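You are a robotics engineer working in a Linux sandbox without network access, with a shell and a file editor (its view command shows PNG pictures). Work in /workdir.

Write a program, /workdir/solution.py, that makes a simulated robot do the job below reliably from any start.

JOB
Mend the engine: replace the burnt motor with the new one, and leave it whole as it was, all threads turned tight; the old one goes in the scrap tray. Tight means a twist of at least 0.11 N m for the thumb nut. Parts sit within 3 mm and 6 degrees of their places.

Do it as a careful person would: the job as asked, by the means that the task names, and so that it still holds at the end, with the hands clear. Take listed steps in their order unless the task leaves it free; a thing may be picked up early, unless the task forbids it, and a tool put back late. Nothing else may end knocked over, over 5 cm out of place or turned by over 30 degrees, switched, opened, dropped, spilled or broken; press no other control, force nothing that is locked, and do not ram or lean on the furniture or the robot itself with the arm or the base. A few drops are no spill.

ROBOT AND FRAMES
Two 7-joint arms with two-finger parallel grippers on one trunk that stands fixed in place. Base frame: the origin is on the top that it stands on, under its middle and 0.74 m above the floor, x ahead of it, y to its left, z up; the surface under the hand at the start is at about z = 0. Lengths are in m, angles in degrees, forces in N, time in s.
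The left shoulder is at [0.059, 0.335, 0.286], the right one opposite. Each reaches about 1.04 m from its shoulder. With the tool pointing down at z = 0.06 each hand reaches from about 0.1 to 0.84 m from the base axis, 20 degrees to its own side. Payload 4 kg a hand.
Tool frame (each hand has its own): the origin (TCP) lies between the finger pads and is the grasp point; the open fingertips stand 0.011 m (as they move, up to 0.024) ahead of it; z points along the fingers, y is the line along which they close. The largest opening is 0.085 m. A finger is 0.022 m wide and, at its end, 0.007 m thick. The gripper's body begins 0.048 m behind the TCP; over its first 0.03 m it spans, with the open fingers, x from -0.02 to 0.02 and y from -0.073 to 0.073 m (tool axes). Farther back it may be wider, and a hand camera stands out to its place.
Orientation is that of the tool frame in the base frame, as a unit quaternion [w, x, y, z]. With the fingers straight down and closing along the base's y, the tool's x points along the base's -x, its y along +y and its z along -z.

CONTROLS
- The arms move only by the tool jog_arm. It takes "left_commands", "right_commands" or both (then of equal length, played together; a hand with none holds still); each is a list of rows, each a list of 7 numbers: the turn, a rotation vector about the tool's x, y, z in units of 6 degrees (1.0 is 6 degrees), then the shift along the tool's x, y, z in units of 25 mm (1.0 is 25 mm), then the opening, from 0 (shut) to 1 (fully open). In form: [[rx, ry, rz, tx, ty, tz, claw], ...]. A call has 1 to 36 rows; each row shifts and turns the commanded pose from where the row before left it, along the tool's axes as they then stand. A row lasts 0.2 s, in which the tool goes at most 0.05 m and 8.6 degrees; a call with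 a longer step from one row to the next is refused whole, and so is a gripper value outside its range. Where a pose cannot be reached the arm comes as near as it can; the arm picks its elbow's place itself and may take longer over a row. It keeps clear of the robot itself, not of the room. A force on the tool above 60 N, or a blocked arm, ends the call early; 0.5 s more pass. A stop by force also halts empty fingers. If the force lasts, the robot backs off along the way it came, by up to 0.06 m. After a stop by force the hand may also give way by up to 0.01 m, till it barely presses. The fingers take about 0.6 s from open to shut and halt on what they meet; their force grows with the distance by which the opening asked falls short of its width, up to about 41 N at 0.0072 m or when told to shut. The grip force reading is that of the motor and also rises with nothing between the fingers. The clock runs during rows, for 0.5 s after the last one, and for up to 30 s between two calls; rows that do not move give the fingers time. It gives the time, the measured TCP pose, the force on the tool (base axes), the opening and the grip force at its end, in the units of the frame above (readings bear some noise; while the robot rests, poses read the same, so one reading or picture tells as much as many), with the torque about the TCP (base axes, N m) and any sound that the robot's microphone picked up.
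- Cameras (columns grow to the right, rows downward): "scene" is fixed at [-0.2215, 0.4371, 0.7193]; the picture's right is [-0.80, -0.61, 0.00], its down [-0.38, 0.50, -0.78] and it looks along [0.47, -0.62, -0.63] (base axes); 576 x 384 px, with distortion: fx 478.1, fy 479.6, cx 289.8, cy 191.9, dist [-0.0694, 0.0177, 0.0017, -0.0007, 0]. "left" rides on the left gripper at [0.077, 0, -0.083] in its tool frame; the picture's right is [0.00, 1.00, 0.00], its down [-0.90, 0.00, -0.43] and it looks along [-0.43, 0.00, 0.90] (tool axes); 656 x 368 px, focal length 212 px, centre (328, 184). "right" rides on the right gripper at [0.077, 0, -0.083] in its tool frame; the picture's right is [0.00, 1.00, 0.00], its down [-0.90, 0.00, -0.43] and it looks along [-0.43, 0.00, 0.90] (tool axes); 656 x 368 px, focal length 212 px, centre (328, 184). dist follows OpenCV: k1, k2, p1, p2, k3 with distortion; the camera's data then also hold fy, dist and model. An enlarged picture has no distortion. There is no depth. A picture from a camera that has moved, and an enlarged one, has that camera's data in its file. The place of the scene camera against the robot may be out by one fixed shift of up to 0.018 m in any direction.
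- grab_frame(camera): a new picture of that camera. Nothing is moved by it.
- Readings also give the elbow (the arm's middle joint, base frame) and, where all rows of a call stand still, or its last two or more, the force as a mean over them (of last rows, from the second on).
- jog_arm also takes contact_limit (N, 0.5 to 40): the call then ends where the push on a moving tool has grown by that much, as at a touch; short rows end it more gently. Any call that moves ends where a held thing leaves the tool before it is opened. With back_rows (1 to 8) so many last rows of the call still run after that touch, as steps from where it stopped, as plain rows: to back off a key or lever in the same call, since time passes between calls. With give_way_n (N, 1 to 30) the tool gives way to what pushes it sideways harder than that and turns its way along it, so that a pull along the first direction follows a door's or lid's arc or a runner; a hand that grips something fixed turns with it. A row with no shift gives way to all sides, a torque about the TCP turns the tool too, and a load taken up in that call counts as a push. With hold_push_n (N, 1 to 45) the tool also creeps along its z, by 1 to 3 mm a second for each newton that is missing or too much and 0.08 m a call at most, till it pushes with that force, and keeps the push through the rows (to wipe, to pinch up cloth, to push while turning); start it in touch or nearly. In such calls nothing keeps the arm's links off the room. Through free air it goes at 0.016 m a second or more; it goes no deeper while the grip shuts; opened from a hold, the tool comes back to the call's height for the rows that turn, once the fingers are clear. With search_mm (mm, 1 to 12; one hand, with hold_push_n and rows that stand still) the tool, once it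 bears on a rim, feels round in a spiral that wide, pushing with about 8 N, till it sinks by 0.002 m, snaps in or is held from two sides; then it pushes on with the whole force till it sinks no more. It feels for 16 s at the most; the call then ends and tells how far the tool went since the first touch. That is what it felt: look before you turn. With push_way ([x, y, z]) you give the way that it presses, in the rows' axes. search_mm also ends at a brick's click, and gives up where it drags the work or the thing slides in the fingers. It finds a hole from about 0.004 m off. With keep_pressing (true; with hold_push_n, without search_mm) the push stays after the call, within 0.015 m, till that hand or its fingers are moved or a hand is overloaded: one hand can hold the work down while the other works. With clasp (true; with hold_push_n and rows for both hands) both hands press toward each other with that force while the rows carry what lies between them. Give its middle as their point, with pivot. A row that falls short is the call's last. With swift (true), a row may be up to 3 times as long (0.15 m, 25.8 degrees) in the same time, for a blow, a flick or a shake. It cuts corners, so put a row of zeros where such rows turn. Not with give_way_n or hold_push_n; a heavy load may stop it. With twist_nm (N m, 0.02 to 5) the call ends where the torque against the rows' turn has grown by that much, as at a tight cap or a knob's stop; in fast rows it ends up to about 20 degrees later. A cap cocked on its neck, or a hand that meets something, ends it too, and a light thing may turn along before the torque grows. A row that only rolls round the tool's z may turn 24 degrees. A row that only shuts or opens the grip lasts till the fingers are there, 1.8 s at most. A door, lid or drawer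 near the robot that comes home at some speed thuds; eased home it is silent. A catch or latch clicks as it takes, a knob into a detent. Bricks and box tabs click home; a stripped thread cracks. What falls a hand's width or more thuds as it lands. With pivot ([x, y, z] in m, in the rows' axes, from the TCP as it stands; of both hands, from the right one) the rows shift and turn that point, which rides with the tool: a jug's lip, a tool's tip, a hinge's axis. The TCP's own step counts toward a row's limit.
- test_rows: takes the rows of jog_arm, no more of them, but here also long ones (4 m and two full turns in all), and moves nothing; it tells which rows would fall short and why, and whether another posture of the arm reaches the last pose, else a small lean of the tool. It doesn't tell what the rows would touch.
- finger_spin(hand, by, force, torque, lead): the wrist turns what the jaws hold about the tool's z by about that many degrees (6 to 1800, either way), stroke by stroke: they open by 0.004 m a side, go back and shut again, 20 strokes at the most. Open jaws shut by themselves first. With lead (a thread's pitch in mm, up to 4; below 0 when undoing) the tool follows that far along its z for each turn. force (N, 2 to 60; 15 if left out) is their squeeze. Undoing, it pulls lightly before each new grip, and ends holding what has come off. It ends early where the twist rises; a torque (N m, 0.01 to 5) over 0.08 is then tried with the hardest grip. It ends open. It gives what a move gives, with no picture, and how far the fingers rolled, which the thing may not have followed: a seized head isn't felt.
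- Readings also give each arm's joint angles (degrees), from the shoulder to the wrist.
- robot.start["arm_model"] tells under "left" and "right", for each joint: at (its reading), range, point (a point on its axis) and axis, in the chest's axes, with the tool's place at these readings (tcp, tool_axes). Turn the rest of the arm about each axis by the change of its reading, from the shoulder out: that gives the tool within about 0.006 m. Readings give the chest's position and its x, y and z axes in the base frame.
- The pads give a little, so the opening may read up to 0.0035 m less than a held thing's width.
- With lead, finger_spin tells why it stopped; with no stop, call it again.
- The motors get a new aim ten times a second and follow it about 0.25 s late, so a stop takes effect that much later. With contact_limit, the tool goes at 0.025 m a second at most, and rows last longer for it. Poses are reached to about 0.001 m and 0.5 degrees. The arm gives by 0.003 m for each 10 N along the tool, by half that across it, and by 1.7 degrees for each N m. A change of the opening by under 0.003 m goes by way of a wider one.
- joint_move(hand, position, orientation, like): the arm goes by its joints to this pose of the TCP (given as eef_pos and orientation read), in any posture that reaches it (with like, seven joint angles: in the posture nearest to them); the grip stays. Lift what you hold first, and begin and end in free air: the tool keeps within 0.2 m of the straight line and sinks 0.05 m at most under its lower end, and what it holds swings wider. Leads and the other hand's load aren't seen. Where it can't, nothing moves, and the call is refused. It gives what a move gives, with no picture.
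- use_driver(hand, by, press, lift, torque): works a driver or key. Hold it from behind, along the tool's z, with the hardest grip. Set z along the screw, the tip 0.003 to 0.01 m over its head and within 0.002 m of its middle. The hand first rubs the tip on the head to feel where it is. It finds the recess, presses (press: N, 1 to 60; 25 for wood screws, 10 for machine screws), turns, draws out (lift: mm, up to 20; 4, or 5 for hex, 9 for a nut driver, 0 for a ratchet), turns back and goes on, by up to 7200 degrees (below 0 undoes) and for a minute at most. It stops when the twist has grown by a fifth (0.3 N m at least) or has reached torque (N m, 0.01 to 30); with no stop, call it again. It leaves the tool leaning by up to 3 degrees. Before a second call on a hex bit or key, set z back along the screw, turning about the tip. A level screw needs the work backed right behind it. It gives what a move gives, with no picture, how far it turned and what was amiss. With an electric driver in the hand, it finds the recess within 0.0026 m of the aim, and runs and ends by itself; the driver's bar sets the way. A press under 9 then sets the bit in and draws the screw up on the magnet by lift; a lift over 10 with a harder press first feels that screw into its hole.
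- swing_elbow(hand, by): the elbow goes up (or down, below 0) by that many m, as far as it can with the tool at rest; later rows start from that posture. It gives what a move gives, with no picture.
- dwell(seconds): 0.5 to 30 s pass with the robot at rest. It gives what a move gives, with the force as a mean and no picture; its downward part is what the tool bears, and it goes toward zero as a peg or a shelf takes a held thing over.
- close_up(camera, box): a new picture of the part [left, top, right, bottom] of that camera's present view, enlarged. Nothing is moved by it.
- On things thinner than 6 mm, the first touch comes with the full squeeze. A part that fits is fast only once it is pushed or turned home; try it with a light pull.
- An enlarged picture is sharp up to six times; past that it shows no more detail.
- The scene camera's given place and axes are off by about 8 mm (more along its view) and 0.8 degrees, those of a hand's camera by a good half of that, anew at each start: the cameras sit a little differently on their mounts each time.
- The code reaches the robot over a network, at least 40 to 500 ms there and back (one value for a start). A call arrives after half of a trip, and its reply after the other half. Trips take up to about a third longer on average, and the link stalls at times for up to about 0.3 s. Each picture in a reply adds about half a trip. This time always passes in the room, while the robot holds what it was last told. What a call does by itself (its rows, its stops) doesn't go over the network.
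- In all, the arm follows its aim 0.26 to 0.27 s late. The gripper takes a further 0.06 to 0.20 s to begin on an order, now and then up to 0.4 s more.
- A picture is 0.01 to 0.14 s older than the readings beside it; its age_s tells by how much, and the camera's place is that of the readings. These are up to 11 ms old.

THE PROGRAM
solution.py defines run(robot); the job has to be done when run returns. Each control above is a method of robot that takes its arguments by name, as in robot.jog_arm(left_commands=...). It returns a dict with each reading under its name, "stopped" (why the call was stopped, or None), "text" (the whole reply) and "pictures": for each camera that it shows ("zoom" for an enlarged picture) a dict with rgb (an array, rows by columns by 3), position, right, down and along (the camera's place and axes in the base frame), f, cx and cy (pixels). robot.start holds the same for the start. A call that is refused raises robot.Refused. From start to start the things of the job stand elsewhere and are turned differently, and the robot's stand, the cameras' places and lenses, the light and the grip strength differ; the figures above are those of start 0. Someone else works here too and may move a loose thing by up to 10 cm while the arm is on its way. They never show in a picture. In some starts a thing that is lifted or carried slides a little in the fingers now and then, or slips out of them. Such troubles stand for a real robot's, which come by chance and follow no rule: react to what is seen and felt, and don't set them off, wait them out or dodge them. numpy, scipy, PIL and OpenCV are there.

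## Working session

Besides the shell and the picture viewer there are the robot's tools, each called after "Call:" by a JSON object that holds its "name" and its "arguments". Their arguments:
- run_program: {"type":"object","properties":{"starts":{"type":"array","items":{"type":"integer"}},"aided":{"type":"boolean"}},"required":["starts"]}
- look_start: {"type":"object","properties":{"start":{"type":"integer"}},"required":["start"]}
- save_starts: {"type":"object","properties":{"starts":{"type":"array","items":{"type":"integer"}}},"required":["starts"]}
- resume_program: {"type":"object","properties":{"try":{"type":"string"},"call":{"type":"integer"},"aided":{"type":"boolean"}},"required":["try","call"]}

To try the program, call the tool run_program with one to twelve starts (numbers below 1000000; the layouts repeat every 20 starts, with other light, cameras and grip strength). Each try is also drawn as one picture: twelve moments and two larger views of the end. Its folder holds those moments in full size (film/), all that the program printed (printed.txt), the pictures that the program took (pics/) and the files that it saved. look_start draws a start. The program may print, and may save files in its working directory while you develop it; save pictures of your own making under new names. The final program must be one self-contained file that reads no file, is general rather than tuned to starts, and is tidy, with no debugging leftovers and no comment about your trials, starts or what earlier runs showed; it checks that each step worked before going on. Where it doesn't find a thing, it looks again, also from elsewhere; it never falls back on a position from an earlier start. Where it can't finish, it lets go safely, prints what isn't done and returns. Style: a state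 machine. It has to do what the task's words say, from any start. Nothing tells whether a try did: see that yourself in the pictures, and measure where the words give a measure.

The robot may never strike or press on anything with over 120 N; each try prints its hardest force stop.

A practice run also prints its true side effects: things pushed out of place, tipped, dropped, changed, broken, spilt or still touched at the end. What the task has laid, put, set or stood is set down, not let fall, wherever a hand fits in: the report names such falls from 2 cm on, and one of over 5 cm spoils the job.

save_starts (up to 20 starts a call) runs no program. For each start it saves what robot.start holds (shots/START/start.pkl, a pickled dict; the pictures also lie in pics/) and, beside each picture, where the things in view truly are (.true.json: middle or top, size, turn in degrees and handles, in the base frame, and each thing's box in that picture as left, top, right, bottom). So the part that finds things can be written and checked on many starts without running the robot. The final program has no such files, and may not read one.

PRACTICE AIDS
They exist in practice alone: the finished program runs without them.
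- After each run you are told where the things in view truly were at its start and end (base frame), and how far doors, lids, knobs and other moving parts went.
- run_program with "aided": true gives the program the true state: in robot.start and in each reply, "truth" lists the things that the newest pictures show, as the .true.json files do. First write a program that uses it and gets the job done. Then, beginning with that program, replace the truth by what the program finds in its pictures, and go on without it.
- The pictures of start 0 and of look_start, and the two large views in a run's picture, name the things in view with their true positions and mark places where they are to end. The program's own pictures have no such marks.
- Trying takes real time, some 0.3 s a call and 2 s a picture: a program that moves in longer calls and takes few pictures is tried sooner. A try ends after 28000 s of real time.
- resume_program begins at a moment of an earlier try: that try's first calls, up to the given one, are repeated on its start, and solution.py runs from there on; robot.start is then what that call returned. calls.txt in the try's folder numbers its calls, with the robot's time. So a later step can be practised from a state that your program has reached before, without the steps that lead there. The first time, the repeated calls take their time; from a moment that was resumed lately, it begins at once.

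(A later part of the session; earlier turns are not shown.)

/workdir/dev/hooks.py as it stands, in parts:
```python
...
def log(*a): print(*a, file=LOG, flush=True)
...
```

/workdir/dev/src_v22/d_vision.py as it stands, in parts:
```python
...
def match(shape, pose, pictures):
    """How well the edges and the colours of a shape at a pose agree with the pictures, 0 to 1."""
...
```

Call:
{"name": "run_program", "arguments": {"starts": [77,97,117,61,51,48,49,50,53,55,44,40], "aided": true}}

```text
start 77: the program ran to its end; ended at 1209 s after 637 calls; force stops 0; side effects: none; picture: runs/022_start77/film.png
truly, at the start (base frame, m): new motor middle [0.07, 0.022, 0.012], turned 81.0 degrees; engine body middle [0.18, 0.052, 0.085], turned -90.0 degrees; thumb nut middle [0.18, 0.067, 0.114], turned -90.0 degrees; thumb nut middle [0.18, -0.029, 0.114], turned -90.0 degrees; scrap tray inside top [0.18, -0.13, 0.013], turned -90.0 degrees; engine leaflet middle [0.457, 0.083, 0.133], turned -76.0 degrees; engine chassis middle [0.18, 0.05, 0.062], turned -90.0 degrees; scrap tray middle [0.18, -0.13, 0.019], turned -90.0 degrees; service board middle [0.18, 0.05, 0.011], turned -90.0 degrees; blue plug middle [0.426, -0.455, 0.007], turned -90.0 degrees
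truly, at the end (base frame, m): engine body middle [0.179, 0.051, 0.085], turned -91.0 degrees; thumb nut middle [0.178, 0.068, 0.114], turned 107.0 degrees; thumb nut middle [0.178, -0.028, 0.114], turned 93.0 degrees; burnt motor middle [0.182, -0.13, 0.026], turned -90.0 degrees; scrap tray inside top [0.18, -0.131, 0.013], turned -90.0 degrees; scrap tray middle [0.18, -0.131, 0.019], turned -90.0 degrees; engine chassis middle [0.178, 0.051, 0.062], turned -90.0 degrees; service board middle [0.18, 0.049, 0.011], turned -90.0 degrees; blue plug middle [0.426, -0.509, 0.007], turned -90.0 degrees; blue plug middle [0.426, -0.455, 0.007], turned -90.0 degrees; purple plug middle [0.426, -0.561, 0.007], turned -90.0 degrees; blue lead middle [0.301, -0.482, 0.003]; purple plug middle [0.426, -0.615, 0.007], turned -90.0 degrees; purple lead middle [0.301, -0.588, 0.003]; engine leaflet middle [0.457, 0.083, 0.133], turned -76.0 degrees; green plug middle [0.426, -0.667, 0.007], turned -90.0 degrees

start 97: the program ran to its end; ended at 1251 s after 606 calls; force stops 0; side effects: none; picture: runs/022_start97/film.png
truly, at the start (base frame, m): new motor middle [0.07, 0.022, 0.012], turned 81.0 degrees; engine body middle [0.18, 0.052, 0.085], turned -90.0 degrees; thumb nut middle [0.18, 0.067, 0.114], turned -90.0 degrees; thumb nut middle [0.18, -0.029, 0.114], turned -90.0 degrees; scrap tray inside top [0.18, -0.13, 0.013], turned -90.0 degrees; engine leaflet middle [0.457, 0.083, 0.133], turned -76.0 degrees; scrap tray middle [0.18, -0.13, 0.019], turned -90.0 degrees; engine chassis middle [0.18, 0.05, 0.062], turned -90.0 degrees; blue plug middle [0.426, -0.455, 0.007], turned -90.0 degrees; service board middle [0.18, 0.05,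 0.011], turned -90.0 degrees; blue plug middle [0.426, -0.509, 0.007], turned -90.0 degrees; blue lead middle [0.301, -0.482, 0.003]
truly, at the end (base frame, m): engine body middle [0.179, 0.055, 0.085], turned -91.0 degrees; thumb nut middle [0.18, 0.069, 0.114], turned 98.0 degrees; thumb nut middle [0.179, -0.027, 0.114], turned 102.0 degrees; burnt motor middle [0.181, -0.13, 0.026], turned -90.0 degrees; scrap tray inside top [0.18, -0.13, 0.013], turned -90.0 degrees; scrap tray middle [0.18, -0.13, 0.019], turned -90.0 degrees; engine chassis middle [0.179, 0.052, 0.062], turned -90.0 degrees; service board middle [0.18, 0.05, 0.011], turned -90.0 degrees; engine leaflet middle [0.457, 0.083, 0.133], turned -76.0 degrees; blue plug middle [0.426, -0.509, 0.007], turned -90.0 degrees; blue plug middle [0.426, -0.455, 0.007], turned -90.0 degrees; purple plug middle [0.426, -0.561, 0.007], turned -90.0 degrees; blue lead middle [0.301, -0.482, 0.003]; purple plug middle [0.426, -0.615, 0.007], turned -90.0 degrees; purple lead middle [0.301, -0.588, 0.003]; green plug middle [0.426, -0.667, 0.007], turned -90.0 degrees

start 117: the program ran to its end; ended at 1365 s after 672 calls; force stops 0; side effects: none; picture: runs/022_start117/film.png
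truly, at the start (base frame, m): new motor middle [0.07, 0.022, 0.012], turned 81.0 degrees; engine body middle [0.18, 0.052, 0.085], turned -90.0 degrees; thumb nut middle [0.18, 0.067, 0.114], turned -90.0 degrees; thumb nut middle [0.18, -0.029, 0.114], turned -90.0 degrees; scrap tray inside top [0.18, -0.13, 0.013], turned -90.0 degrees; engine leaflet middle [0.457, 0.083, 0.133], turned -76.0 degrees; scrap tray middle [0.18, -0.13, 0.019], turned -90.0 degrees; blue plug middle [0.426, -0.455, 0.007], turned -90.0 degrees; engine chassis middle [0.18, 0.05, 0.062], turned -90.0 degrees; service board middle [0.18, 0.05, 0.011], turned -90.0 degrees
truly, at the end (base frame, m): engine body middle [0.179, 0.052, 0.085], turned -92.0 degrees; thumb nut middle [0.177, -0.028, 0.114], turned 87.0 degrees; burnt motor middle [0.183, -0.131, 0.026], turned -90.0 degrees; scrap tray inside top [0.18, -0.13, 0.013], turned -90.0 degrees; scrap tray middle [0.18, -0.13, 0.019], turned -90.0 degrees; engine chassis middle [0.179, 0.051, 0.062], turned -91.0 degrees; service board middle [0.18, 0.05, 0.011], turned -90.0 degrees; blue plug middle [0.426, -0.509, 0.007], turned -90.0 degrees; blue plug middle [0.426, -0.455, 0.007], turned -90.0 degrees; purple plug middle [0.426, -0.561, 0.007], turned -90.0 degrees; blue lead middle [0.301, -0.482, 0.003]; purple plug middle [0.426, -0.615, 0.007], turned -90.0 degrees; purple lead middle [0.301, -0.588, 0.003]; engine leaflet middle [0.457, 0.083, 0.133], turned -76.0 degrees; green plug middle [0.426, -0.667, 0.007], turned -90.0 degrees; green lead middle [0.301, -0.694, 0.003]

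start 61: the program ran to its end; ended at 1549 s after 941 calls; force stops 0; side effects: none; picture: runs/022_start61/film.png
truly, at the start (base frame, m): new motor middle [0.289, 0.201, 0.012], turned 94.0 degrees; engine body middle [0.18, 0.052, 0.085], turned -90.0 degrees; thumb nut middle [0.18, 0.067, 0.114], turned -90.0 degrees; thumb nut middle [0.18, -0.029, 0.114], turned -90.0 degrees; scrap tray inside top [0.18, -0.13, 0.013], turned -90.0 degrees; engine leaflet middle [0.44, -0.009, 0.133], turned -91.0 degrees; scrap tray middle [0.18, -0.13, 0.019], turned -90.0 degrees; engine chassis middle [0.18, 0.05, 0.062], turned -90.0 degrees; service board middle [0.18, 0.05, 0.011], turned -90.0 degrees
truly, at the end (base frame, m): new motor middle [0.179, 0.023, 0.056], turned -89.0 degrees; engine body middle [0.178, 0.055, 0.085], turned -89.0 degrees; burnt motor middle [0.182, -0.131, 0.026], turned -90.0 degrees; scrap tray inside top [0.18, -0.13, 0.013], turned -90.0 degrees; scrap tray middle [0.18, -0.13, 0.019], turned -90.0 degrees; engine leaflet middle [0.44, -0.009, 0.133], turned -91.0 degrees; engine chassis middle [0.179, 0.053, 0.062], turned -89.0 degrees; service board middle [0.18, 0.05, 0.011], turned -90.0 degrees; blue plug middle [0.426, -0.509, 0.007], turned -90.0 degrees; blue plug middle [0.426, -0.455, 0.007], turned -90.0 degrees; purple plug middle [0.426, -0.561, 0.007], turned -90.0 degrees; blue lead middle [0.301, -0.482, 0.003]; purple plug middle [0.426, -0.615, 0.007], turned -90.0 degrees; purple lead middle [0.301, -0.588, 0.003]; green plug middle [0.426, -0.667, 0.007], turned -90.0 degrees; green lead middle [0.301, -0.694, 0.003]

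start 51: the program ran to its end; ended at 1089 s after 604 calls; force stops 0; side effects: none; picture: runs/022_start51/film.png
truly, at the start (base frame, m): new motor middle [0.282, 0.128, 0.012], turned 90.0 degrees; engine body middle [0.18, -0.048, 0.085], turned -90.0 degrees; thumb nut middle [0.18, -0.033, 0.114], turned -90.0 degrees; thumb nut middle [0.18, -0.129, 0.114], turned -90.0 degrees; scrap tray inside top [0.18, -0.23, 0.013], turned -90.0 degrees; engine leaflet middle [0.42, -0.063, 0.133], turned -88.0 degrees; blue plug middle [0.426, -0.555, 0.007], turned -90.0 degrees; blue plug middle [0.426, -0.609, 0.007], turned -90.0 degrees; blue lead middle [0.301, -0.582, 0.003]; purple plug middle [0.426, -0.661, 0.007], turned -90.0 degrees; scrap tray middle [0.18, -0.23, 0.019], turned -90.0 degrees; engine chassis middle [0.18, -0.05, 0.062], turned -90.0 degrees
truly, at the end (base frame, m): new motor middle [0.178, -0.079, 0.056], turned -91.0 degrees; engine body middle [0.178, -0.048, 0.085], turned -91.0 degrees; thumb nut middle [0.179, -0.032, 0.114], turned 102.0 degrees; thumb nut middle [0.177, -0.128, 0.114], turned 103.0 degrees; burnt motor middle [0.181, -0.229, 0.026], turned -90.0 degrees; scrap tray inside top [0.18, -0.23, 0.013], turned -90.0 degrees; scrap tray middle [0.18, -0.23, 0.019], turned -90.0 degrees; engine chassis middle [0.178, -0.049, 0.062], turned -91.0 degrees; engine leaflet middle [0.42, -0.063, 0.133], turned -88.0 degrees; service board middle [0.18, -0.05, 0.011], turned -90.0 degrees; blue plug middle [0.426, -0.555, 0.007], turned -90.0 degrees; blue plug middle [0.426, -0.609, 0.007], turned -90.0 degrees; blue lead middle [0.301, -0.582, 0.003]; purple plug middle [0.426, -0.661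, 0.007], turned -90.0 degrees; purple lead middle [0.301, -0.688, 0.003]; purple plug middle [0.426, -0.715, 0.007], turned -90.0 degrees

start 48: the program ran to its end; ended at 1077 s after 577 calls; force stops 0; side effects: none; picture: runs/022_start48/film.png
truly, at the start (base frame, m): new motor middle [0.092, 0.116, 0.018], turned 61.0 degrees; engine body middle [0.18, -0.048, 0.085], turned -90.0 degrees; thumb nut middle [0.18, -0.033, 0.114], turned -90.0 degrees; thumb nut middle [0.18, -0.129, 0.114], turned -90.0 degrees; scrap tray inside top [0.18, -0.23, 0.013], turned -90.0 degrees; engine leaflet middle [0.472, -0.027, 0.133], turned -91.0 degrees; blue plug middle [0.426, -0.555, 0.007], turned -90.0 degrees; blue plug middle [0.426, -0.609, 0.007], turned -90.0 degrees; blue lead middle [0.301, -0.582, 0.003]; purple plug middle [0.426, -0.661, 0.007], turned -90.0 degrees; purple plug middle [0.426, -0.715, 0.007], turned -90.0 degrees; purple lead middle [0.301, -0.688, 0.003]; green plug middle [0.427, -0.767, 0.007], turned -90.0 degrees; scrap tray middle [0.18, -0.23, 0.019], turned -90.0 degrees
truly, at the end (base frame, m): engine body middle [0.178, -0.048, 0.085], turned -91.0 degrees; thumb nut middle [0.179, -0.033, 0.114], turned 87.0 degrees; thumb nut middle [0.178, -0.129, 0.114], turned 54.0 degrees; burnt motor middle [0.181, -0.231, 0.026], turned -90.0 degrees; scrap tray inside top [0.18, -0.23, 0.013], turned -90.0 degrees; scrap tray middle [0.18, -0.23, 0.019], turned -90.0 degrees; engine chassis middle [0.179, -0.05, 0.062], turned -91.0 degrees; service board middle [0.18, -0.05, 0.011], turned -90.0 degrees; blue plug middle [0.426, -0.555, 0.007], turned -90.0 degrees; blue plug middle [0.426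, -0.609, 0.007], turned -90.0 degrees; blue lead middle [0.301, -0.582, 0.003]; purple plug middle [0.426, -0.661, 0.007], turned -90.0 degrees; engine leaflet middle [0.472, -0.027, 0.133], turned -91.0 degrees; purple lead middle [0.301, -0.688, 0.003]; purple plug middle [0.426, -0.715, 0.007], turned -90.0 degrees

start 49: the program ran to its end; ended at 1104 s after 513 calls; force stops 0; side effects: none; picture: runs/022_start49/film.png
truly, at the start (base frame, m): new motor middle [0.245, 0.168, 0.022], turned 82.0 degrees; engine body middle [0.18, -0.048, 0.085], turned -90.0 degrees; thumb nut middle [0.18, -0.033, 0.114], turned -90.0 degrees; thumb nut middle [0.18, -0.129, 0.114], turned -90.0 degrees; scrap tray inside top [0.18, -0.23, 0.013], turned -90.0 degrees; engine leaflet middle [0.469, -0.061, 0.133], turned -102.0 degrees; scrap tray middle [0.18, -0.23, 0.019], turned -90.0 degrees; engine chassis middle [0.18, -0.05, 0.062], turned -90.0 degrees; blue plug middle [0.426, -0.555, 0.007], turned -90.0 degrees; service board middle [0.18, -0.05, 0.011], turned -90.0 degrees
truly, at the end (base frame, m): engine body middle [0.181, -0.051, 0.085], turned -90.0 degrees; thumb nut middle [0.18, -0.035, 0.114], turned 103.0 degrees; burnt motor middle [0.181, -0.231, 0.026], turned -90.0 degrees; scrap tray inside top [0.18, -0.23, 0.013], turned -90.0 degrees; scrap tray middle [0.18, -0.23, 0.019], turned -90.0 degrees; engine chassis middle [0.18, -0.052, 0.062], turned -90.0 degrees; service board middle [0.18, -0.05, 0.011], turned -90.0 degrees; engine leaflet middle [0.469, -0.061, 0.133], turned -102.0 degrees; blue plug middle [0.426, -0.555, 0.007], turned -90.0 degrees; blue plug middle [0.426, -0.609, 0.007], turned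 -90.0 degrees; blue lead middle [0.301, -0.582, 0.003]; purple plug middle [0.426, -0.661, 0.007], turned -90.0 degrees; purple lead middle [0.301, -0.688, 0.003]; purple plug middle [0.426, -0.715, 0.007], turned -90.0 degrees

start 50: the program ran to its end; ended at 968 s after 528 calls; force stops 0; side effects: none; picture: runs/022_start50/film.png
truly, at the start (base frame, m): new motor middle [0.302, 0.145, 0.013], turned 76.0 degrees; engine body middle [0.18, 0.052, 0.085], turned -90.0 degrees; thumb nut middle [0.18, 0.067, 0.114], turned -90.0 degrees; thumb nut middle [0.18, -0.029, 0.114], turned -90.0 degrees; scrap tray inside top [0.18, -0.13, 0.013], turned -90.0 degrees; engine leaflet middle [0.448, 0.034, 0.133], turned -87.0 degrees; engine chassis middle [0.18, 0.05, 0.062], turned -90.0 degrees; service board middle [0.18, 0.05, 0.011], turned -90.0 degrees; scrap tray middle [0.18, -0.13, 0.019], turned -90.0 degrees; blue plug middle [0.426, -0.455, 0.007], turned -90.0 degrees
truly, at the end (base frame, m): new motor middle [0.18, 0.019, 0.056], turned -90.0 degrees; engine body middle [0.179, 0.05, 0.085], turned -90.0 degrees; thumb nut middle [0.18, 0.065, 0.114], turned 91.0 degrees; thumb nut middle [0.179, -0.031, 0.114], turned 145.0 degrees; burnt motor middle [0.183, -0.132, 0.026], turned -90.0 degrees; scrap tray inside top [0.18, -0.13, 0.013], turned -90.0 degrees; scrap tray middle [0.18, -0.13, 0.019], turned -90.0 degrees; engine chassis middle [0.18, 0.048, 0.062], turned -91.0 degrees; service board middle [0.18, 0.05, 0.011], turned -90.0 degrees; engine leaflet middle [0.448, 0.034, 0.133], turned -87.0 degrees; blue plug middle [0.426, -0.509, 0.007], turned -90.0 degrees; blue plug middle [0.426, -0.455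, 0.007], turned -90.0 degrees; purple plug middle [0.426, -0.561, 0.007], turned -90.0 degrees; blue lead middle [0.301, -0.482, 0.003]; purple plug middle [0.426, -0.615, 0.007], turned -90.0 degrees; purple lead middle [0.301, -0.588, 0.003]

start 53: the program ran to its end; ended at 238 s after 166 calls; force stops 11, the hardest at 89 N; side effects: engine chassis was pushed out of place; picture: runs/022_start53/film.png
truly, at the start (base frame, m): new motor middle [0.267, 0.09, 0.019], turned 154.0 degrees; engine body middle [0.18, 0.052, 0.085], turned -90.0 degrees; thumb nut middle [0.18, 0.067, 0.114], turned -90.0 degrees; thumb nut middle [0.18, -0.029, 0.114], turned -90.0 degrees; scrap tray inside top [0.18, -0.13, 0.013], turned -90.0 degrees; engine leaflet middle [0.463, 0.074, 0.133], turned -74.0 degrees; scrap tray middle [0.18, -0.13, 0.019], turned -90.0 degrees; engine chassis middle [0.18, 0.05, 0.062], turned -90.0 degrees; service board middle [0.18, 0.05, 0.011], turned -90.0 degrees
truly, at the end (base frame, m): new motor middle [0.288, 0.106, 0.012], turned 128.0 degrees; engine body middle [0.468, 0.392, 0.076], turned 79.0 degrees; thumb nut middle [0.466, 0.377, 0.105], turned 76.0 degrees; thumb nut middle [0.228, 0.111, 0.017], turned 71.0 degrees; scrap tray inside top [0.18, -0.13, 0.013], turned -90.0 degrees; engine chassis middle [0.469, 0.394, 0.053], turned 79.0 degrees; engine leaflet middle [0.481, 0.081, 0.133], turned -79.0 degrees; blue plug middle [0.426, -0.509, 0.007], turned -90.0 degrees; blue plug middle [0.426, -0.455, 0.007], turned -90.0 degrees; purple plug middle [0.426, -0.561, 0.007], turned -90.0 degrees; blue lead middle [0.301, -0.482, 0.003]; purple plug middle [0.426, -0.615, 0.007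], turned -90.0 degrees; purple lead middle [0.301, -0.588, 0.003]; green plug middle [0.426, -0.667, 0.007], turned -90.0 degrees; green lead middle [0.301, -0.694, 0.003]; green plug middle [0.426, -0.721, 0.007], turned -90.0 degrees

start 55: the program ran to its end; ended at 1724 s after 894 calls; force stops 0; side effects: none; picture: runs/022_start55/film.png
truly, at the start (base frame, m): new motor middle [0.123, 0.187, 0.022], turned 18.0 degrees; engine body middle [0.18, 0.002, 0.085], turned -90.0 degrees; thumb nut middle [0.18, 0.017, 0.114], turned -90.0 degrees; thumb nut middle [0.18, -0.079, 0.114], turned -90.0 degrees; scrap tray inside top [0.18, -0.18, 0.013], turned -90.0 degrees; engine leaflet middle [0.407, 0.021, 0.133], turned -97.0 degrees; engine chassis middle [0.18, 0.0, 0.062], turned -90.0 degrees; scrap tray middle [0.18, -0.18, 0.019], turned -90.0 degrees; service board middle [0.18, 0.0, 0.011], turned -90.0 degrees; blue plug middle [0.426, -0.505, 0.007], turned -90.0 degrees
truly, at the end (base frame, m): engine body middle [0.18, 0.004, 0.085], turned -91.0 degrees; thumb nut middle [0.18, 0.02, 0.114], turned -152.0 degrees; thumb nut middle [0.469, 0.328, 0.008], turned 106.0 degrees; burnt motor middle [0.183, -0.18, 0.026], turned -90.0 degrees; scrap tray inside top [0.181, -0.179, 0.013], turned -90.0 degrees; engine leaflet middle [0.407, 0.021, 0.133], turned -97.0 degrees; blue plug middle [0.426, -0.505, 0.007], turned -90.0 degrees; blue plug middle [0.426, -0.559, 0.007], turned -90.0 degrees; blue lead middle [0.301, -0.532, 0.003]; purple plug middle [0.426, -0.611, 0.007], turned -90.0 degrees; purple lead middle [0.301, -0.638, 0.003]; purple plug middle [0.426, -0.665, 0.007], turned -90.0 degrees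; green plug middle [0.426, -0.717, 0.007], turned -90.0 degrees
truly, parts that move: door lever turns from 0 (shut) to 40 (open) degrees: -0 at the start, -0 to -0 on the way, -0 at the end

start 44: the program ran to its end; ended at 1106 s after 640 calls; force stops 0; side effects: none; picture: runs/022_start44/film.png
truly, at the start (base frame, m): new motor middle [0.114, 0.183, 0.022], turned -136.0 degrees; engine body middle [0.18, -0.048, 0.085], turned -90.0 degrees; thumb nut middle [0.18, -0.033, 0.114], turned -90.0 degrees; thumb nut middle [0.18, -0.129, 0.114], turned -90.0 degrees; scrap tray inside top [0.18, -0.23, 0.013], turned -90.0 degrees; blue plug middle [0.426, -0.555, 0.007], turned -90.0 degrees; blue plug middle [0.426, -0.609, 0.007], turned -90.0 degrees; engine leaflet middle [0.423, -0.104, 0.133], turned -98.0 degrees; purple plug middle [0.426, -0.661, 0.007], turned -90.0 degrees; blue lead middle [0.301, -0.582, 0.003]; purple plug middle [0.426, -0.715, 0.007], turned -90.0 degrees; purple lead middle [0.301, -0.688, 0.003]; green plug middle [0.427, -0.767, 0.007], turned -90.0 degrees
truly, at the end (base frame, m): engine body middle [0.179, -0.046, 0.085], turned -91.0 degrees; thumb nut middle [0.18, -0.031, 0.114], turned 84.0 degrees; thumb nut middle [0.178, -0.127, 0.114], turned 81.0 degrees; burnt motor middle [0.181, -0.231, 0.026], turned -90.0 degrees; scrap tray inside top [0.18, -0.23, 0.013], turned -90.0 degrees; scrap tray middle [0.18, -0.23, 0.019], turned -90.0 degrees; engine leaflet middle [0.423, -0.104, 0.133], turned -98.0 degrees; engine chassis middle [0.179, -0.048, 0.062], turned -91.0 degrees; service board middle [0.18, -0.05, 0.011], turned -90.0 degrees; blue plug middle [0.426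, -0.555, 0.007], turned -90.0 degrees; blue plug middle [0.426, -0.609, 0.007], turned -90.0 degrees; blue lead middle [0.301, -0.582, 0.003]; purple plug middle [0.426, -0.661, 0.007], turned -90.0 degrees; purple lead middle [0.301, -0.688, 0.003]; purple plug middle [0.426, -0.715, 0.007], turned -90.0 degrees

start 40: the program ran to its end; ended at 1629 s after 887 calls; force stops 0; side effects: none; picture: runs/022_start40/film.png
truly, at the start (base frame, m): new motor middle [0.271, 0.145, 0.018], turned 155.0 degrees; engine body middle [0.18, 0.052, 0.085], turned -90.0 degrees; thumb nut middle [0.18, 0.067, 0.114], turned -90.0 degrees; thumb nut middle [0.18, -0.029, 0.114], turned -90.0 degrees; scrap tray inside top [0.18, -0.13, 0.013], turned -90.0 degrees; engine leaflet middle [0.442, -0.003, 0.133], turned -84.0 degrees; scrap tray middle [0.18, -0.13, 0.019], turned -90.0 degrees; engine chassis middle [0.18, 0.05, 0.062], turned -90.0 degrees; service board middle [0.18, 0.05, 0.011], turned -90.0 degrees
truly, at the end (base frame, m): new motor middle [0.176, 0.027, 0.058], turned -90.0 degrees; engine body middle [0.176, 0.056, 0.088], turned -90.0 degrees; thumb nut middle [0.177, 0.071, 0.118], turned 118.0 degrees; thumb nut middle [0.214, 0.14, 0.02], turned -38.0 degrees; burnt motor middle [0.181, -0.132, 0.026], turned -90.0 degrees; scrap tray inside top [0.18, -0.131, 0.013], turned -90.0 degrees; engine chassis middle [0.177, 0.057, 0.065], turned -90.0 degrees; service board middle [0.18, 0.049, 0.011], turned -90.0 degrees; scrap tray middle [0.18, -0.131, 0.019], turned -90.0 degrees; engine leaflet middle [0.442, -0.003, 0.133], turned -84.0 degrees; blue plug middle [0.426, -0.509, 0.007], turned -90.0 degrees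; blue plug middle [0.426, -0.455, 0.007], turned -90.0 degrees; purple plug middle [0.426, -0.561, 0.007], turned -90.0 degrees; blue lead middle [0.301, -0.482, 0.003]; purple plug middle [0.426, -0.615, 0.007], turned -90.0 degrees; purple lead middle [0.301, -0.588, 0.003]
truly, parts that move: door lever turns from 0 (shut) to 40 (open) degrees: -0 at the start, -0 to -0 on the way, -0 at the end
```

```bash
cd /workdir; python3 dev/brief.py 022 | cut -c1-1000; cat > dev/lg.sh <<'E'
#!/bin/bash
# lg.sh run from to : log lines between call numbers
awk -v a=$2 -v b=$3 '{ if (match($0,/#[0-9]+/)) n=substr($0,RSTART+1,RLENGTH-1)+0; if (n>=a && n<=b) print }' /workdir/runs/$1/log.txt | sed "s/ q\[[^]]*\] / /; s/ (left hand): the force on the tool changed by as much as was asked; the comm.*/ C/; s/ cpu.*//; s/'contact_limit'/cl/; s/'hold_push_n'/hp/; s/'twist_nm'/tw/; s/  */ /g; s/stopped in row/stop/; s/(left hand)//" | cut -c1-${4:-210}
E
chmod +x dev/lg.sh; dev/lg.sh 022_start53 30 125
```

```text
022_start117 sw sw sw sw sw sw sw sw sw [FIT, circuit board: X (stopped in row 15: the held thing left the tool; the #439] sw [MENDED #652] END 1365.1  

022_start40 [SURVEY: X (out of reach) #1] sw [SURVEY: X (out of reach) #7] sw sw sw sw sw sw sw [FIT, circuit board: it has slipped out of the fingers #386] sw sw sw sw sw sw sw JM [FIT, front nut: X (stopped in row 26: the held thing left the tool; the com #821] [PICK, front nut: the hand did not rise (stopped in row 2: the force on the  #846] [RECOVER, front nut: the hand did not rise (stopped in row 2: the force on t #846] [RECOVER, front nut: the hand did not rise (stopped in row 2: the force on t #846] [the hand did not rise (stopped in row 2: the force on the tool changed by a #846] [the hand did not rise (stopped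 in row 2: the force on the tool changed by a #846] [Not done: the front nut is not known to be fitted. #846] END 1629.2 [13] 

022_start44 sw sw [LAY, ballast block: it has slipped out of the fingers #189] [FIT, clamp: X (out of reach) #322] [PICK, body: the fingers did not close on it #411] sw [MENDED #620] END 1106.1  

022_start48 sw sw sw sw [MENDED #558] END 1076.5  

022_start49 sw sw sw sw [MENDED #495] END 1103.7  

022_start50 sw sw sw sw [PICK, front nut: the fingers did not close on it #426] [MENDED #510] END 967.8  

022_start51 sw sw sw sw sw sw [MENDED #583] END 1088.7  

022_start53 sw [LAY, front nut: X (stopped in row 7: the held thing left the tool; the comm #72] [PICK, front nut: the hand did not rise (stopped in row 2: the force on the  #101] [RECOVER, front nut: the hand did not rise (stopped in row 2: the force on t #101] [RECOVER, front nut: the hand did not rise (stopped in row 3: the force on t #101] [LAY, front nut: X (stopped in row 22: the force on the tool passed its limi #121] [LAY, front nut: X (stopped in row 4: the force on the tool passed its limit #125] [X (stopped in row 2: the force on the tool passed its limit at 81 N (the re #153] [X (stopped in row 2: the force on the tool passed its limit at 65 N (the re #153] [Not done: the burnt motor is not known to be scrapped. #153] END 237.6 [9, 4] 

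022_start55 sw sw sw sw sw JM sw [PICK, ballast block: the hand did not rise (stopped in row 11: the held thi #190] [PICK, rear nut: the fingers did not close on it #433] sw sw sw [The rear nut does not come down. #511] sw sw [FIT, rear nut: X (stopped in row 9: the held thing left the tool; the comma #591] [PICK, front nut: it is not where it was #673] sw sw sw [FIT, front nut: there is no clear way for the hand #737] [FIT, front nut: there is no clear way for the hand #746] sw [Not done: the front nut is not known to be fitted. #854] END 1723.9 [14] 

022_start61 sw sw sw sw sw sw [PICK, clamp: it is not where it was #373] [MAKE_ROOM, clamp: there is no way to take hold of it #435] sw sw [MAKE_ROOM, clamp: it is not where it was #607] sw sw sw [MENDED #922] END 1549.3  

022_start77 sw sw sw sw JM [PICK, new motor: the fingers met something on the way in #280] sw sw sw sw sw sw sw [MENDED #618] END 1208.7  

022_start97 sw sw sw sw JM sw sw sw sw sw sw sw [MENDED #588] END 1251.3  

 #31 49.2 l 24r w85 at [321.9 89.4 123.7] [-269.7 -0.3 -0.3] f[-0.2, 0.1, 0.4] tz0.02 o85.2 
 FIT locate new motor pics [28, 32] n 13724 marks [0.65, 0.49, 0.47, 0.42] [267.2 89.5 20.3] yaw 154.1 tilt 17.0 | ERR [ 0.2 -0.5 1.3] true yaw 154.0 tilt 18
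UNSCREW front nut #32 t 49.2
 #34 58.6 l 36r w38 at [209.2 -4. 166. ] [-175.5 -0.1 -0. ] f[0.2, 0.0, 0.3] tz-0.01 o38.0 
 #35 61.0 l 9r w38 at [179.8 -31.2 179. ] [-241.6 -0.1 0.2] f[-0.1, -0.7, 0.3] tz0.0 o38.0 
 FIT confirm front nut pics [36] n 110 marks [0.61, 0.61, 0.61] [179.7 -29.4 114. ] yaw -89.9 tilt 0.0 | ERR [-0.3 -0.4 0. ] true yaw -90.0 tilt 0
 #37 63.8 l 10r w38 {cl: 6} at [177.6 -27.5 131.6] [-241.5 0.1 -0.3] f[0.3, 0.6, 0.5] tz0.01 o38.0 
 #38 64.6 l 1r w38 at [181.1 -29.8 132.7] [-241.4 0. 0.3] f[0.7, -1.0, -0.3] tz-0.03 o38.0 
 #39 65.4 l 1r w38 at [179.9 -29.6 130.4] [-241.5 -0. 0.2] f[0.3, 0.9, -0.2] tz-0.03 o38.0 
 #40 66.2 l 1r w38 at [179.8 -29.1 132.7] [-241.5 0.1 -0.3] f[0.8, 1.1, 0.6] tz0.0 o38.0 
 #41 67.3 l 1r w15 at [179.9 -29. 132.8] [-242. 0.1 -0.3] f[0.3, 0.0, 0.7] tz0.0 o22.2 
 #42 72.5 l 17r w15 at [179.1 -28.9 132.4] [-261.6 -0.1 -0.2] f[0.5, 0.0, -2.1] tz0.03 o22.2 
 #43 73.5 l 1r w31 at [179.2 -29.7 134.1] [-261.7 0.4 -0.2] f[0.3, 0.4, 0.0] tz0.0 o30.8 
 #44 78.7 l 16r w31 at [179.6 -29.5 133.3] [-242.1 0.1 -0.3] f[1.0, 0.0, -0.1] tz-0.02 o30.8 
 #45 79.9 l 1r w15 at [179.1 -29.8 133.2] [-242.1 0.2 -0.4] f[-0.5, -0.4, -1.2] tz-0.01 o21.7 
 #46 85.0 l 17r w15 at [179.6 -29.8 133.2] [-261.4 0. -0.3] f[1.7, -2.4, 0.8] tz-0.04 o21.0 
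 #47 86.0 l 1r w31 at [179.7 -28.5 133.2] [-261.8 0. -0.2] f[0.1, 0.0, 0.9] tz0.01 o31.4 
 #48 91.3 l 16r w31 at [179.7 -29. 134.4] [-241.8 -0.1 -0.1] f[-0.2, 0.4, 0.5] tz-0.01 o31.4 
 #49 92.6 l 1r w15 at [179.6 -29.3 134.2] [-241.8 -0.1 -0.1] f[-2.1, -0.3, -0.2] tz-0.02 o21.2 
 #50 97.7 l 17r w15 at [179.8 -29.1 133.7] [-261.8 0.1 -0.2] f[-1.9, 1.9, 0.3] tz-0.03 o21.3 
 #51 98.9 l 1r w31 at [180.3 -29.3 133.9] [-261.7 0.1 -0.2] f[-0.3, 0.5, -0.7] tz-0.02 o31.1 
 #52 104.3 l 16r w31 at [180.9 -29.8 133.5] [-241.8 0.1 -0.2] f[-1.0, 0.0, 0.0] tz-0.03 o31.6 
 #53 105.1 l 1r w31 at [179.3 -28.5 134.6] [-241.8 0.3 -0.2] f[0.0, 0.8, 0.2] tz0.01 o31.6 
 #54 106.3 l 1r w15 at [179.3 -28.4 134.4] [-241.5 0.1 -0.2] f[0.4, -0.7, 0.2] tz-0.02 o21.6 
 #55 111.4 l 17r w15 at [178.4 -27.6 134.3] [-261.1 0.1 -0.1] f[-0.1, 3.5, 0.1] tz-0.04 o21.0 
 #56 112.5 l 1r w31 at [178.5 -28.7 134.3] [-261.6 0.1 -0.1] f[0.4, -1.0, 0.1] tz0.02 o31.6 
 #57 117.8 l 16r w31 at [179.7 -28.8 135.1] [-241.8 -0. 0.2] f[-0.7, 0.5, -0.2] tz0.01 o31.6 
 #58 119.0 l 1r w15 at [178.3 -28.4 134.8] [-241.6 -0.1 0.1] f[-1.7, -0.7, -0.2] tz0.0 o22.0 
 #59 124.1 l 17r w15 at [177.9 -28. 134.3] [-261.5 -0.1 0.1] f[-2.7, 1.1, -0.6] tz0.02 o21.5 
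 #60 125.1 l 1r w31 at [178. -28.5 135. ] [-261.6 -0.1 0.1] f[-0.6, -0.5, 1.1] tz0.0 o31.5 
 #61 130.3 l 16r w31 at [178.8 -28.7 133.9] [-241.8 0. 0.3] f[-0.1, 0.2, -0.8] tz0.01 o31.5 
 #62 131.1 l 1r w31 at [179.5 -29. 136.9] [-241.8 0.2 -0.4] f[-0.1, -0.5, -0.4] tz0.01 o31.5 
 #63 132.8 l 1r w15 at [178.8 -29.1 136.7] [-241.7 0.1 -0.3] f[-0.6, -0.1, 0.9] tz0.03 o22.1 
 #64 138.7 l 17r w15 at [180.2 -28.5 136.5] [-261.6 -0.2 -0.3] f[-0.7, -0.6, -2.8] tz0.03 o21.3 
 #65 140.4 l 1r w31 at [179.9 -28.9 136.8] [-261.6 -0.2 -0.3] f[-0.6, -0.6, -0.2] tz-0.02 o31.7 
 #66 146.0 l 16r w31 at [179.6 -29.4 136.8] [-241.8 0.1 -0.2] f[0.6, 0.1, 0.6] tz0.03 o31.7 
 #67 147.0 l 1r w15 at [179.9 -29.2 136.5] [-241.8 0.1 -0.2] f[1.1, -0.5, 0.3] tz0.02 o22.0 
 #68 152.0 l 17r w15 at [179.6 -29.1 136.7] [-261.6 0.4 -0.5] f[0.5, 2.9, 0.1] tz0.0 o21.3 
 #69 153.3 l 1r w0 at [179.6 -29.1 136.2] [-261.2 0.1 -0.6] f[0.9, 3.9, -0.2] tz-0.01 o21.3 
 #70 155.3 l 7r w0 {cl: 3.5} at [180.1 -29.2 144.9] [-261.6 -0.1 -0.7] f[-0.9, 0.3, 0.2] tz-0.02 o21.3 
 #71 156.3 l 2r w0 {cl: 7} at [180.1 -29.1 154.5] [-261.6 -0. -0.6] f[-0.3, 0.6, -1.2] tz0.02 o21.3 
 #72 159.1 SWING [0.1803, -0.0291, 0.1548] [83.4, 20.8, 15.7, 112.9, -7.4, 47.0, -162.0] [0.082, 0.1813, 0.6751] None
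LAY_ASIDE front nut #72 t 159.1
 #75 161.9 l 19r w0 at [251.8 135.3 172.7] [-263.4 -0.3 -0.3] f[-0.1, 0.3, -0.5] tz-0.02 o0.1 stop 7 : the held thing left the tool; heard: thud
!! LAY_ASIDE, front nut: the hand did not get there (stop 7 : the held thing left the tool; the commanded pose is now the measured one)
RECOVER front nut #75 t 161.9
 #76 162.7 l 1r w0 at [251.6 134.7 172.9] [-263.4 -0.3 -0.3] f[-0.9, 0.4, -1.3] tz0.01 o0.1 
 #77 165.1 l 9r w0 {cl: 7} at [251.1 133.9 217.8] [-263.5 -0.3 -0.3] f[0.4, 0.6, -0.6] tz0.02 o0.1 
FIND front nut #77 t 165.1
 #80 166.2 l 2r w85 at [200.7 137.3 238.2] [-270. -0.2 -0.1] f[-0.2, -0.7, 0.6] tz0.02 o85.1 
 #81 166.9 l 1r w85 at [201.1 133.6 240.9] [-269.4 0.3 0.2] f[-0.6, 0.3, 0.1] tz-0.02 o85.1 
 FIT locate front nut pics [82] n 311760 marks [0.55, 0.55, 0.54, 0.53] [241.8 104. 16.7] yaw 119.9 tilt 0.0 | ERR [14.8 14. -3.3] true yaw -50.0 tilt 74
 FIT locate front nut pics [82] n 5 marks [0.51, 0.16] [180.3 67.5 116. ] yaw -89.0 tilt 1.0 | ERR [0.3 1.5 2. ] true yaw -90.0 tilt 0
 FIT locate front nut pics [82] n 5 marks [0.0, 0.0] [179.9 -29.4 114. ] yaw -89.8 tilt 0.0 | ERR [ -0.1 -95.4 -0. ] true yaw -90.0 tilt 0
 #85 172.0 l 5r w85 at [295.5 58.9 128.2] [-269.8 -0.1 0.1] f[0.1, 0.7, -0.1] tz0.0 o85.1 
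 #86 172.7 l 1r w85 at [291.9 65.8 126.6] [-269.8 -0.2 -0. ] f[0.2, 0.0, 0.7] tz-0.01 o85.1 
 #90 179.8 l 30r w85 at [290.5 67.1 122.2] [-89.7 0.4 -0.1] f[-0.1, 0.9, -0.7] tz0.0 o85.1 
 #91 180.6 l 1r w85 at [292.3 63.6 127.5] [-90.2 -0.2 -0.2] f[0.3, 0.1, 0.4] tz-0.01 o85.1 
 FIT locate front nut pics [87, 92] n 6570 marks [0.2, 0.18, 0.17, 0.17] [245.4 104.8 45.8] yaw 178.4 tilt 178.2 | ERR [18.4 14.8 25.8] true yaw -50.0 tilt 74
 #95 183.0 l 4r w85 at [229.8 66.7 230.9] [-89.6 0. -0. ] f[-0.2, -0.6, 0.6] tz-0.01 o85.1 
 #96 183.8 l 1r w85 at [231.7 68.6 225.5] [-89.6 0.1 0.2] f[-0.2, 0.2, -0.6] tz0.01 o85.1 
 #100 185.2 l 3r w85 at [130.1 66.6 226.9] [-89.8 0.1 -0.2] f[0.0, -0.4, 0.3] tz0.02 o85.1 
 FIT locate front nut pics [97, 101] n 6570 marks [0.53, 0.53, 0.52, 0.5] [179.9 65.6 120.7] yaw 167.8 tilt 179.6 | ERR [-0.1 -0.4 6.7] true yaw -90.0 tilt 0
 FIT locate front nut pics [97, 101] n 5 marks [0.59, 0.59] [179.9 65.5 114.7] yaw -89.6 tilt 0.7 | ERR [-0.1 -0.5 0.7] true yaw -90.0 tilt 0
PICK front nut #101 t 185.2
 #104 187.7 l 3r w38 at [179.1 65.2 175.1] [-90. -0.2 0.1] f[-0.5, -1.4, -0.2] tz-0.01 o38.6 
 FIT confirm front nut pics [105] n 110 marks [0.61, 0.61, 0.61] [179.9 66.4 114.3] yaw -89.4 tilt 0.1 | ERR [-0.1 0.4 0.3] true yaw -90.0 tilt 0
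 #106 190.3 l 9r w38 {cl: 6} at [179.4 69.2 134.4] [-89. -0. 0.3] f[-0.3, 0.3, 0.4] tz-0.01 o38.6 
 #107 191.1 l 1r w38 at [179.8 65. 132.9] [-89.5 0. -0.3] f[0.0, -0.2, 0.5] tz0.03 o38.6 
 #108 191.9 l 1r w38 at [180.9 67.2 133.1] [-89.5 -0. 0.2] f[-0.2, 0.7, 0.1] tz-0.02 o38.6 
 #109 192.7 l 1r w38 at [179.7 66.2 132. ] [-89.5 -0. 0.2] f[-0.7, 0.1, 0.4] tz0.0 o38.6 
 #110 193.8 l 1r w0 at [180.1 66.5 131.8] [-88.9 -0.6 0.1] f[2.3, -0.3, 0.5] tz0.01 o22.0 
 #111 194.8 l 6r w0 {cl: 7} at [178.8 69.6 131.9] [-89. -0. 0.3] f[-1.1, 6.0, 3.0] tz-0.03 o22.0 stop 2 C
!! PICK, front nut: the hand did not rise (stop 2 C
 HOLD 0.022 True [-0.1 0. 25.5] [ 0. 0. -0.]
RECOVER front nut #111 t 194.8
 #112 195.6 l 1r w0 at [178.7 69.3 132. ] [-88.9 0.1 0.2] f[-0.6, 6.5, 1.0] tz-0.01 o22.0 
 #113 196.7 l 6r w0 {cl: 7} at [178.4 68.9 132.4] [-88.9 0.3 0.2] f[1.3, 4.8, -2.1] tz0.02 o22.0 stop 2 C
!! RECOVER, front nut: the hand did not rise (stop 2 C
RECOVER front nut #113 t 196.7
 #114 197.5 l 1r w0 at [178.8 68.5 132.6] [-89.2 0.3 0.2] f[1.0, 5.7, -0.4] tz0.0 o22.0 
 #115 198.6 l 6r w0 {cl: 7} at [178.9 68.3 133.1] [-89.2 0.4 0.2] f[0.1, 5.2, -2.2] tz0.0 o22.0 stop 3 C
!! RECOVER, front nut: the hand did not rise (stop 3 C
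RECOVER front nut #115 t 198.6
 #116 199.3 l 1r w0 at [178.9 68.1 133.2] [-89.2 0.4 0.2] f[-0.6, 5.4, -2.6] tz-0.01 o22.0 
 #117 200.4 l 6r w0 {cl: 7} at [179.1 67.7 133.6] [-89.2 0.1 0.2] f[-0.3, 3.4, -4.0] tz-0.04 o22.0 stop 2 C
!! RECOVER, front nut: the hand did not rise (stop 2 C
RECOVER front nut #117 t 200.4
 #118 201.2 l 1r w0 at [179.1 67.5 133.7] [-89.2 0.2 0.2] f[0.4, 2.7, -3.6] tz0.02 o22.0 
 #119 202.2 l 6r w0 {cl: 7} at [179.2 66.2 133.6] [-89.1 0.1 0.1] f[0.3, 1.6, -5.0] tz0.05 o22.0 stop 2 C
!! RECOVER, front nut: the hand did not rise (stop 2 C
RECOVER front nut #119 t 202.2
 #120 203.0 l 1r w0 at [179.3 66.1 133.6] [-89.2 0.1 0.1] f[-0.4, 2.7, -4.4] tz0.06 o22.0 
 #121 204.8 l 6r w0 {cl: 7} at [178.7 66.3 164.1] [-89.2 -0.1 0.1] f[-0.2, -0.2, -11.2] tz-0.04 o22.0 
LAY_ASIDE front nut #121 t 204.8
 #124 210.5 l 24r w0 at [400.8 378.5 121.1] [60.4 -0.3 0.1] f[-0.5, -0.8, -3.3] tz0.07 o21.6 stop 22 : the force on the tool passed its limit at 75 N (the readings are from after the stop); the commanded pose i
!! LAY_ASIDE, front nut: the hand did not get there (stop 22 : the force on the tool passed its limit at 75 N (the readings are from after the stop); the commanded pose is now the measured one)
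RECOVER front nut #124 t 210.5
 #125 211.2 l 1r w0 at [400.5 378.7 121.1] [60.3 -0.4 -0.1] f[2.4, 0.0, -3.4] tz0.02 o21.6 
LAY_ASIDE front nut #125 t 211.2
```

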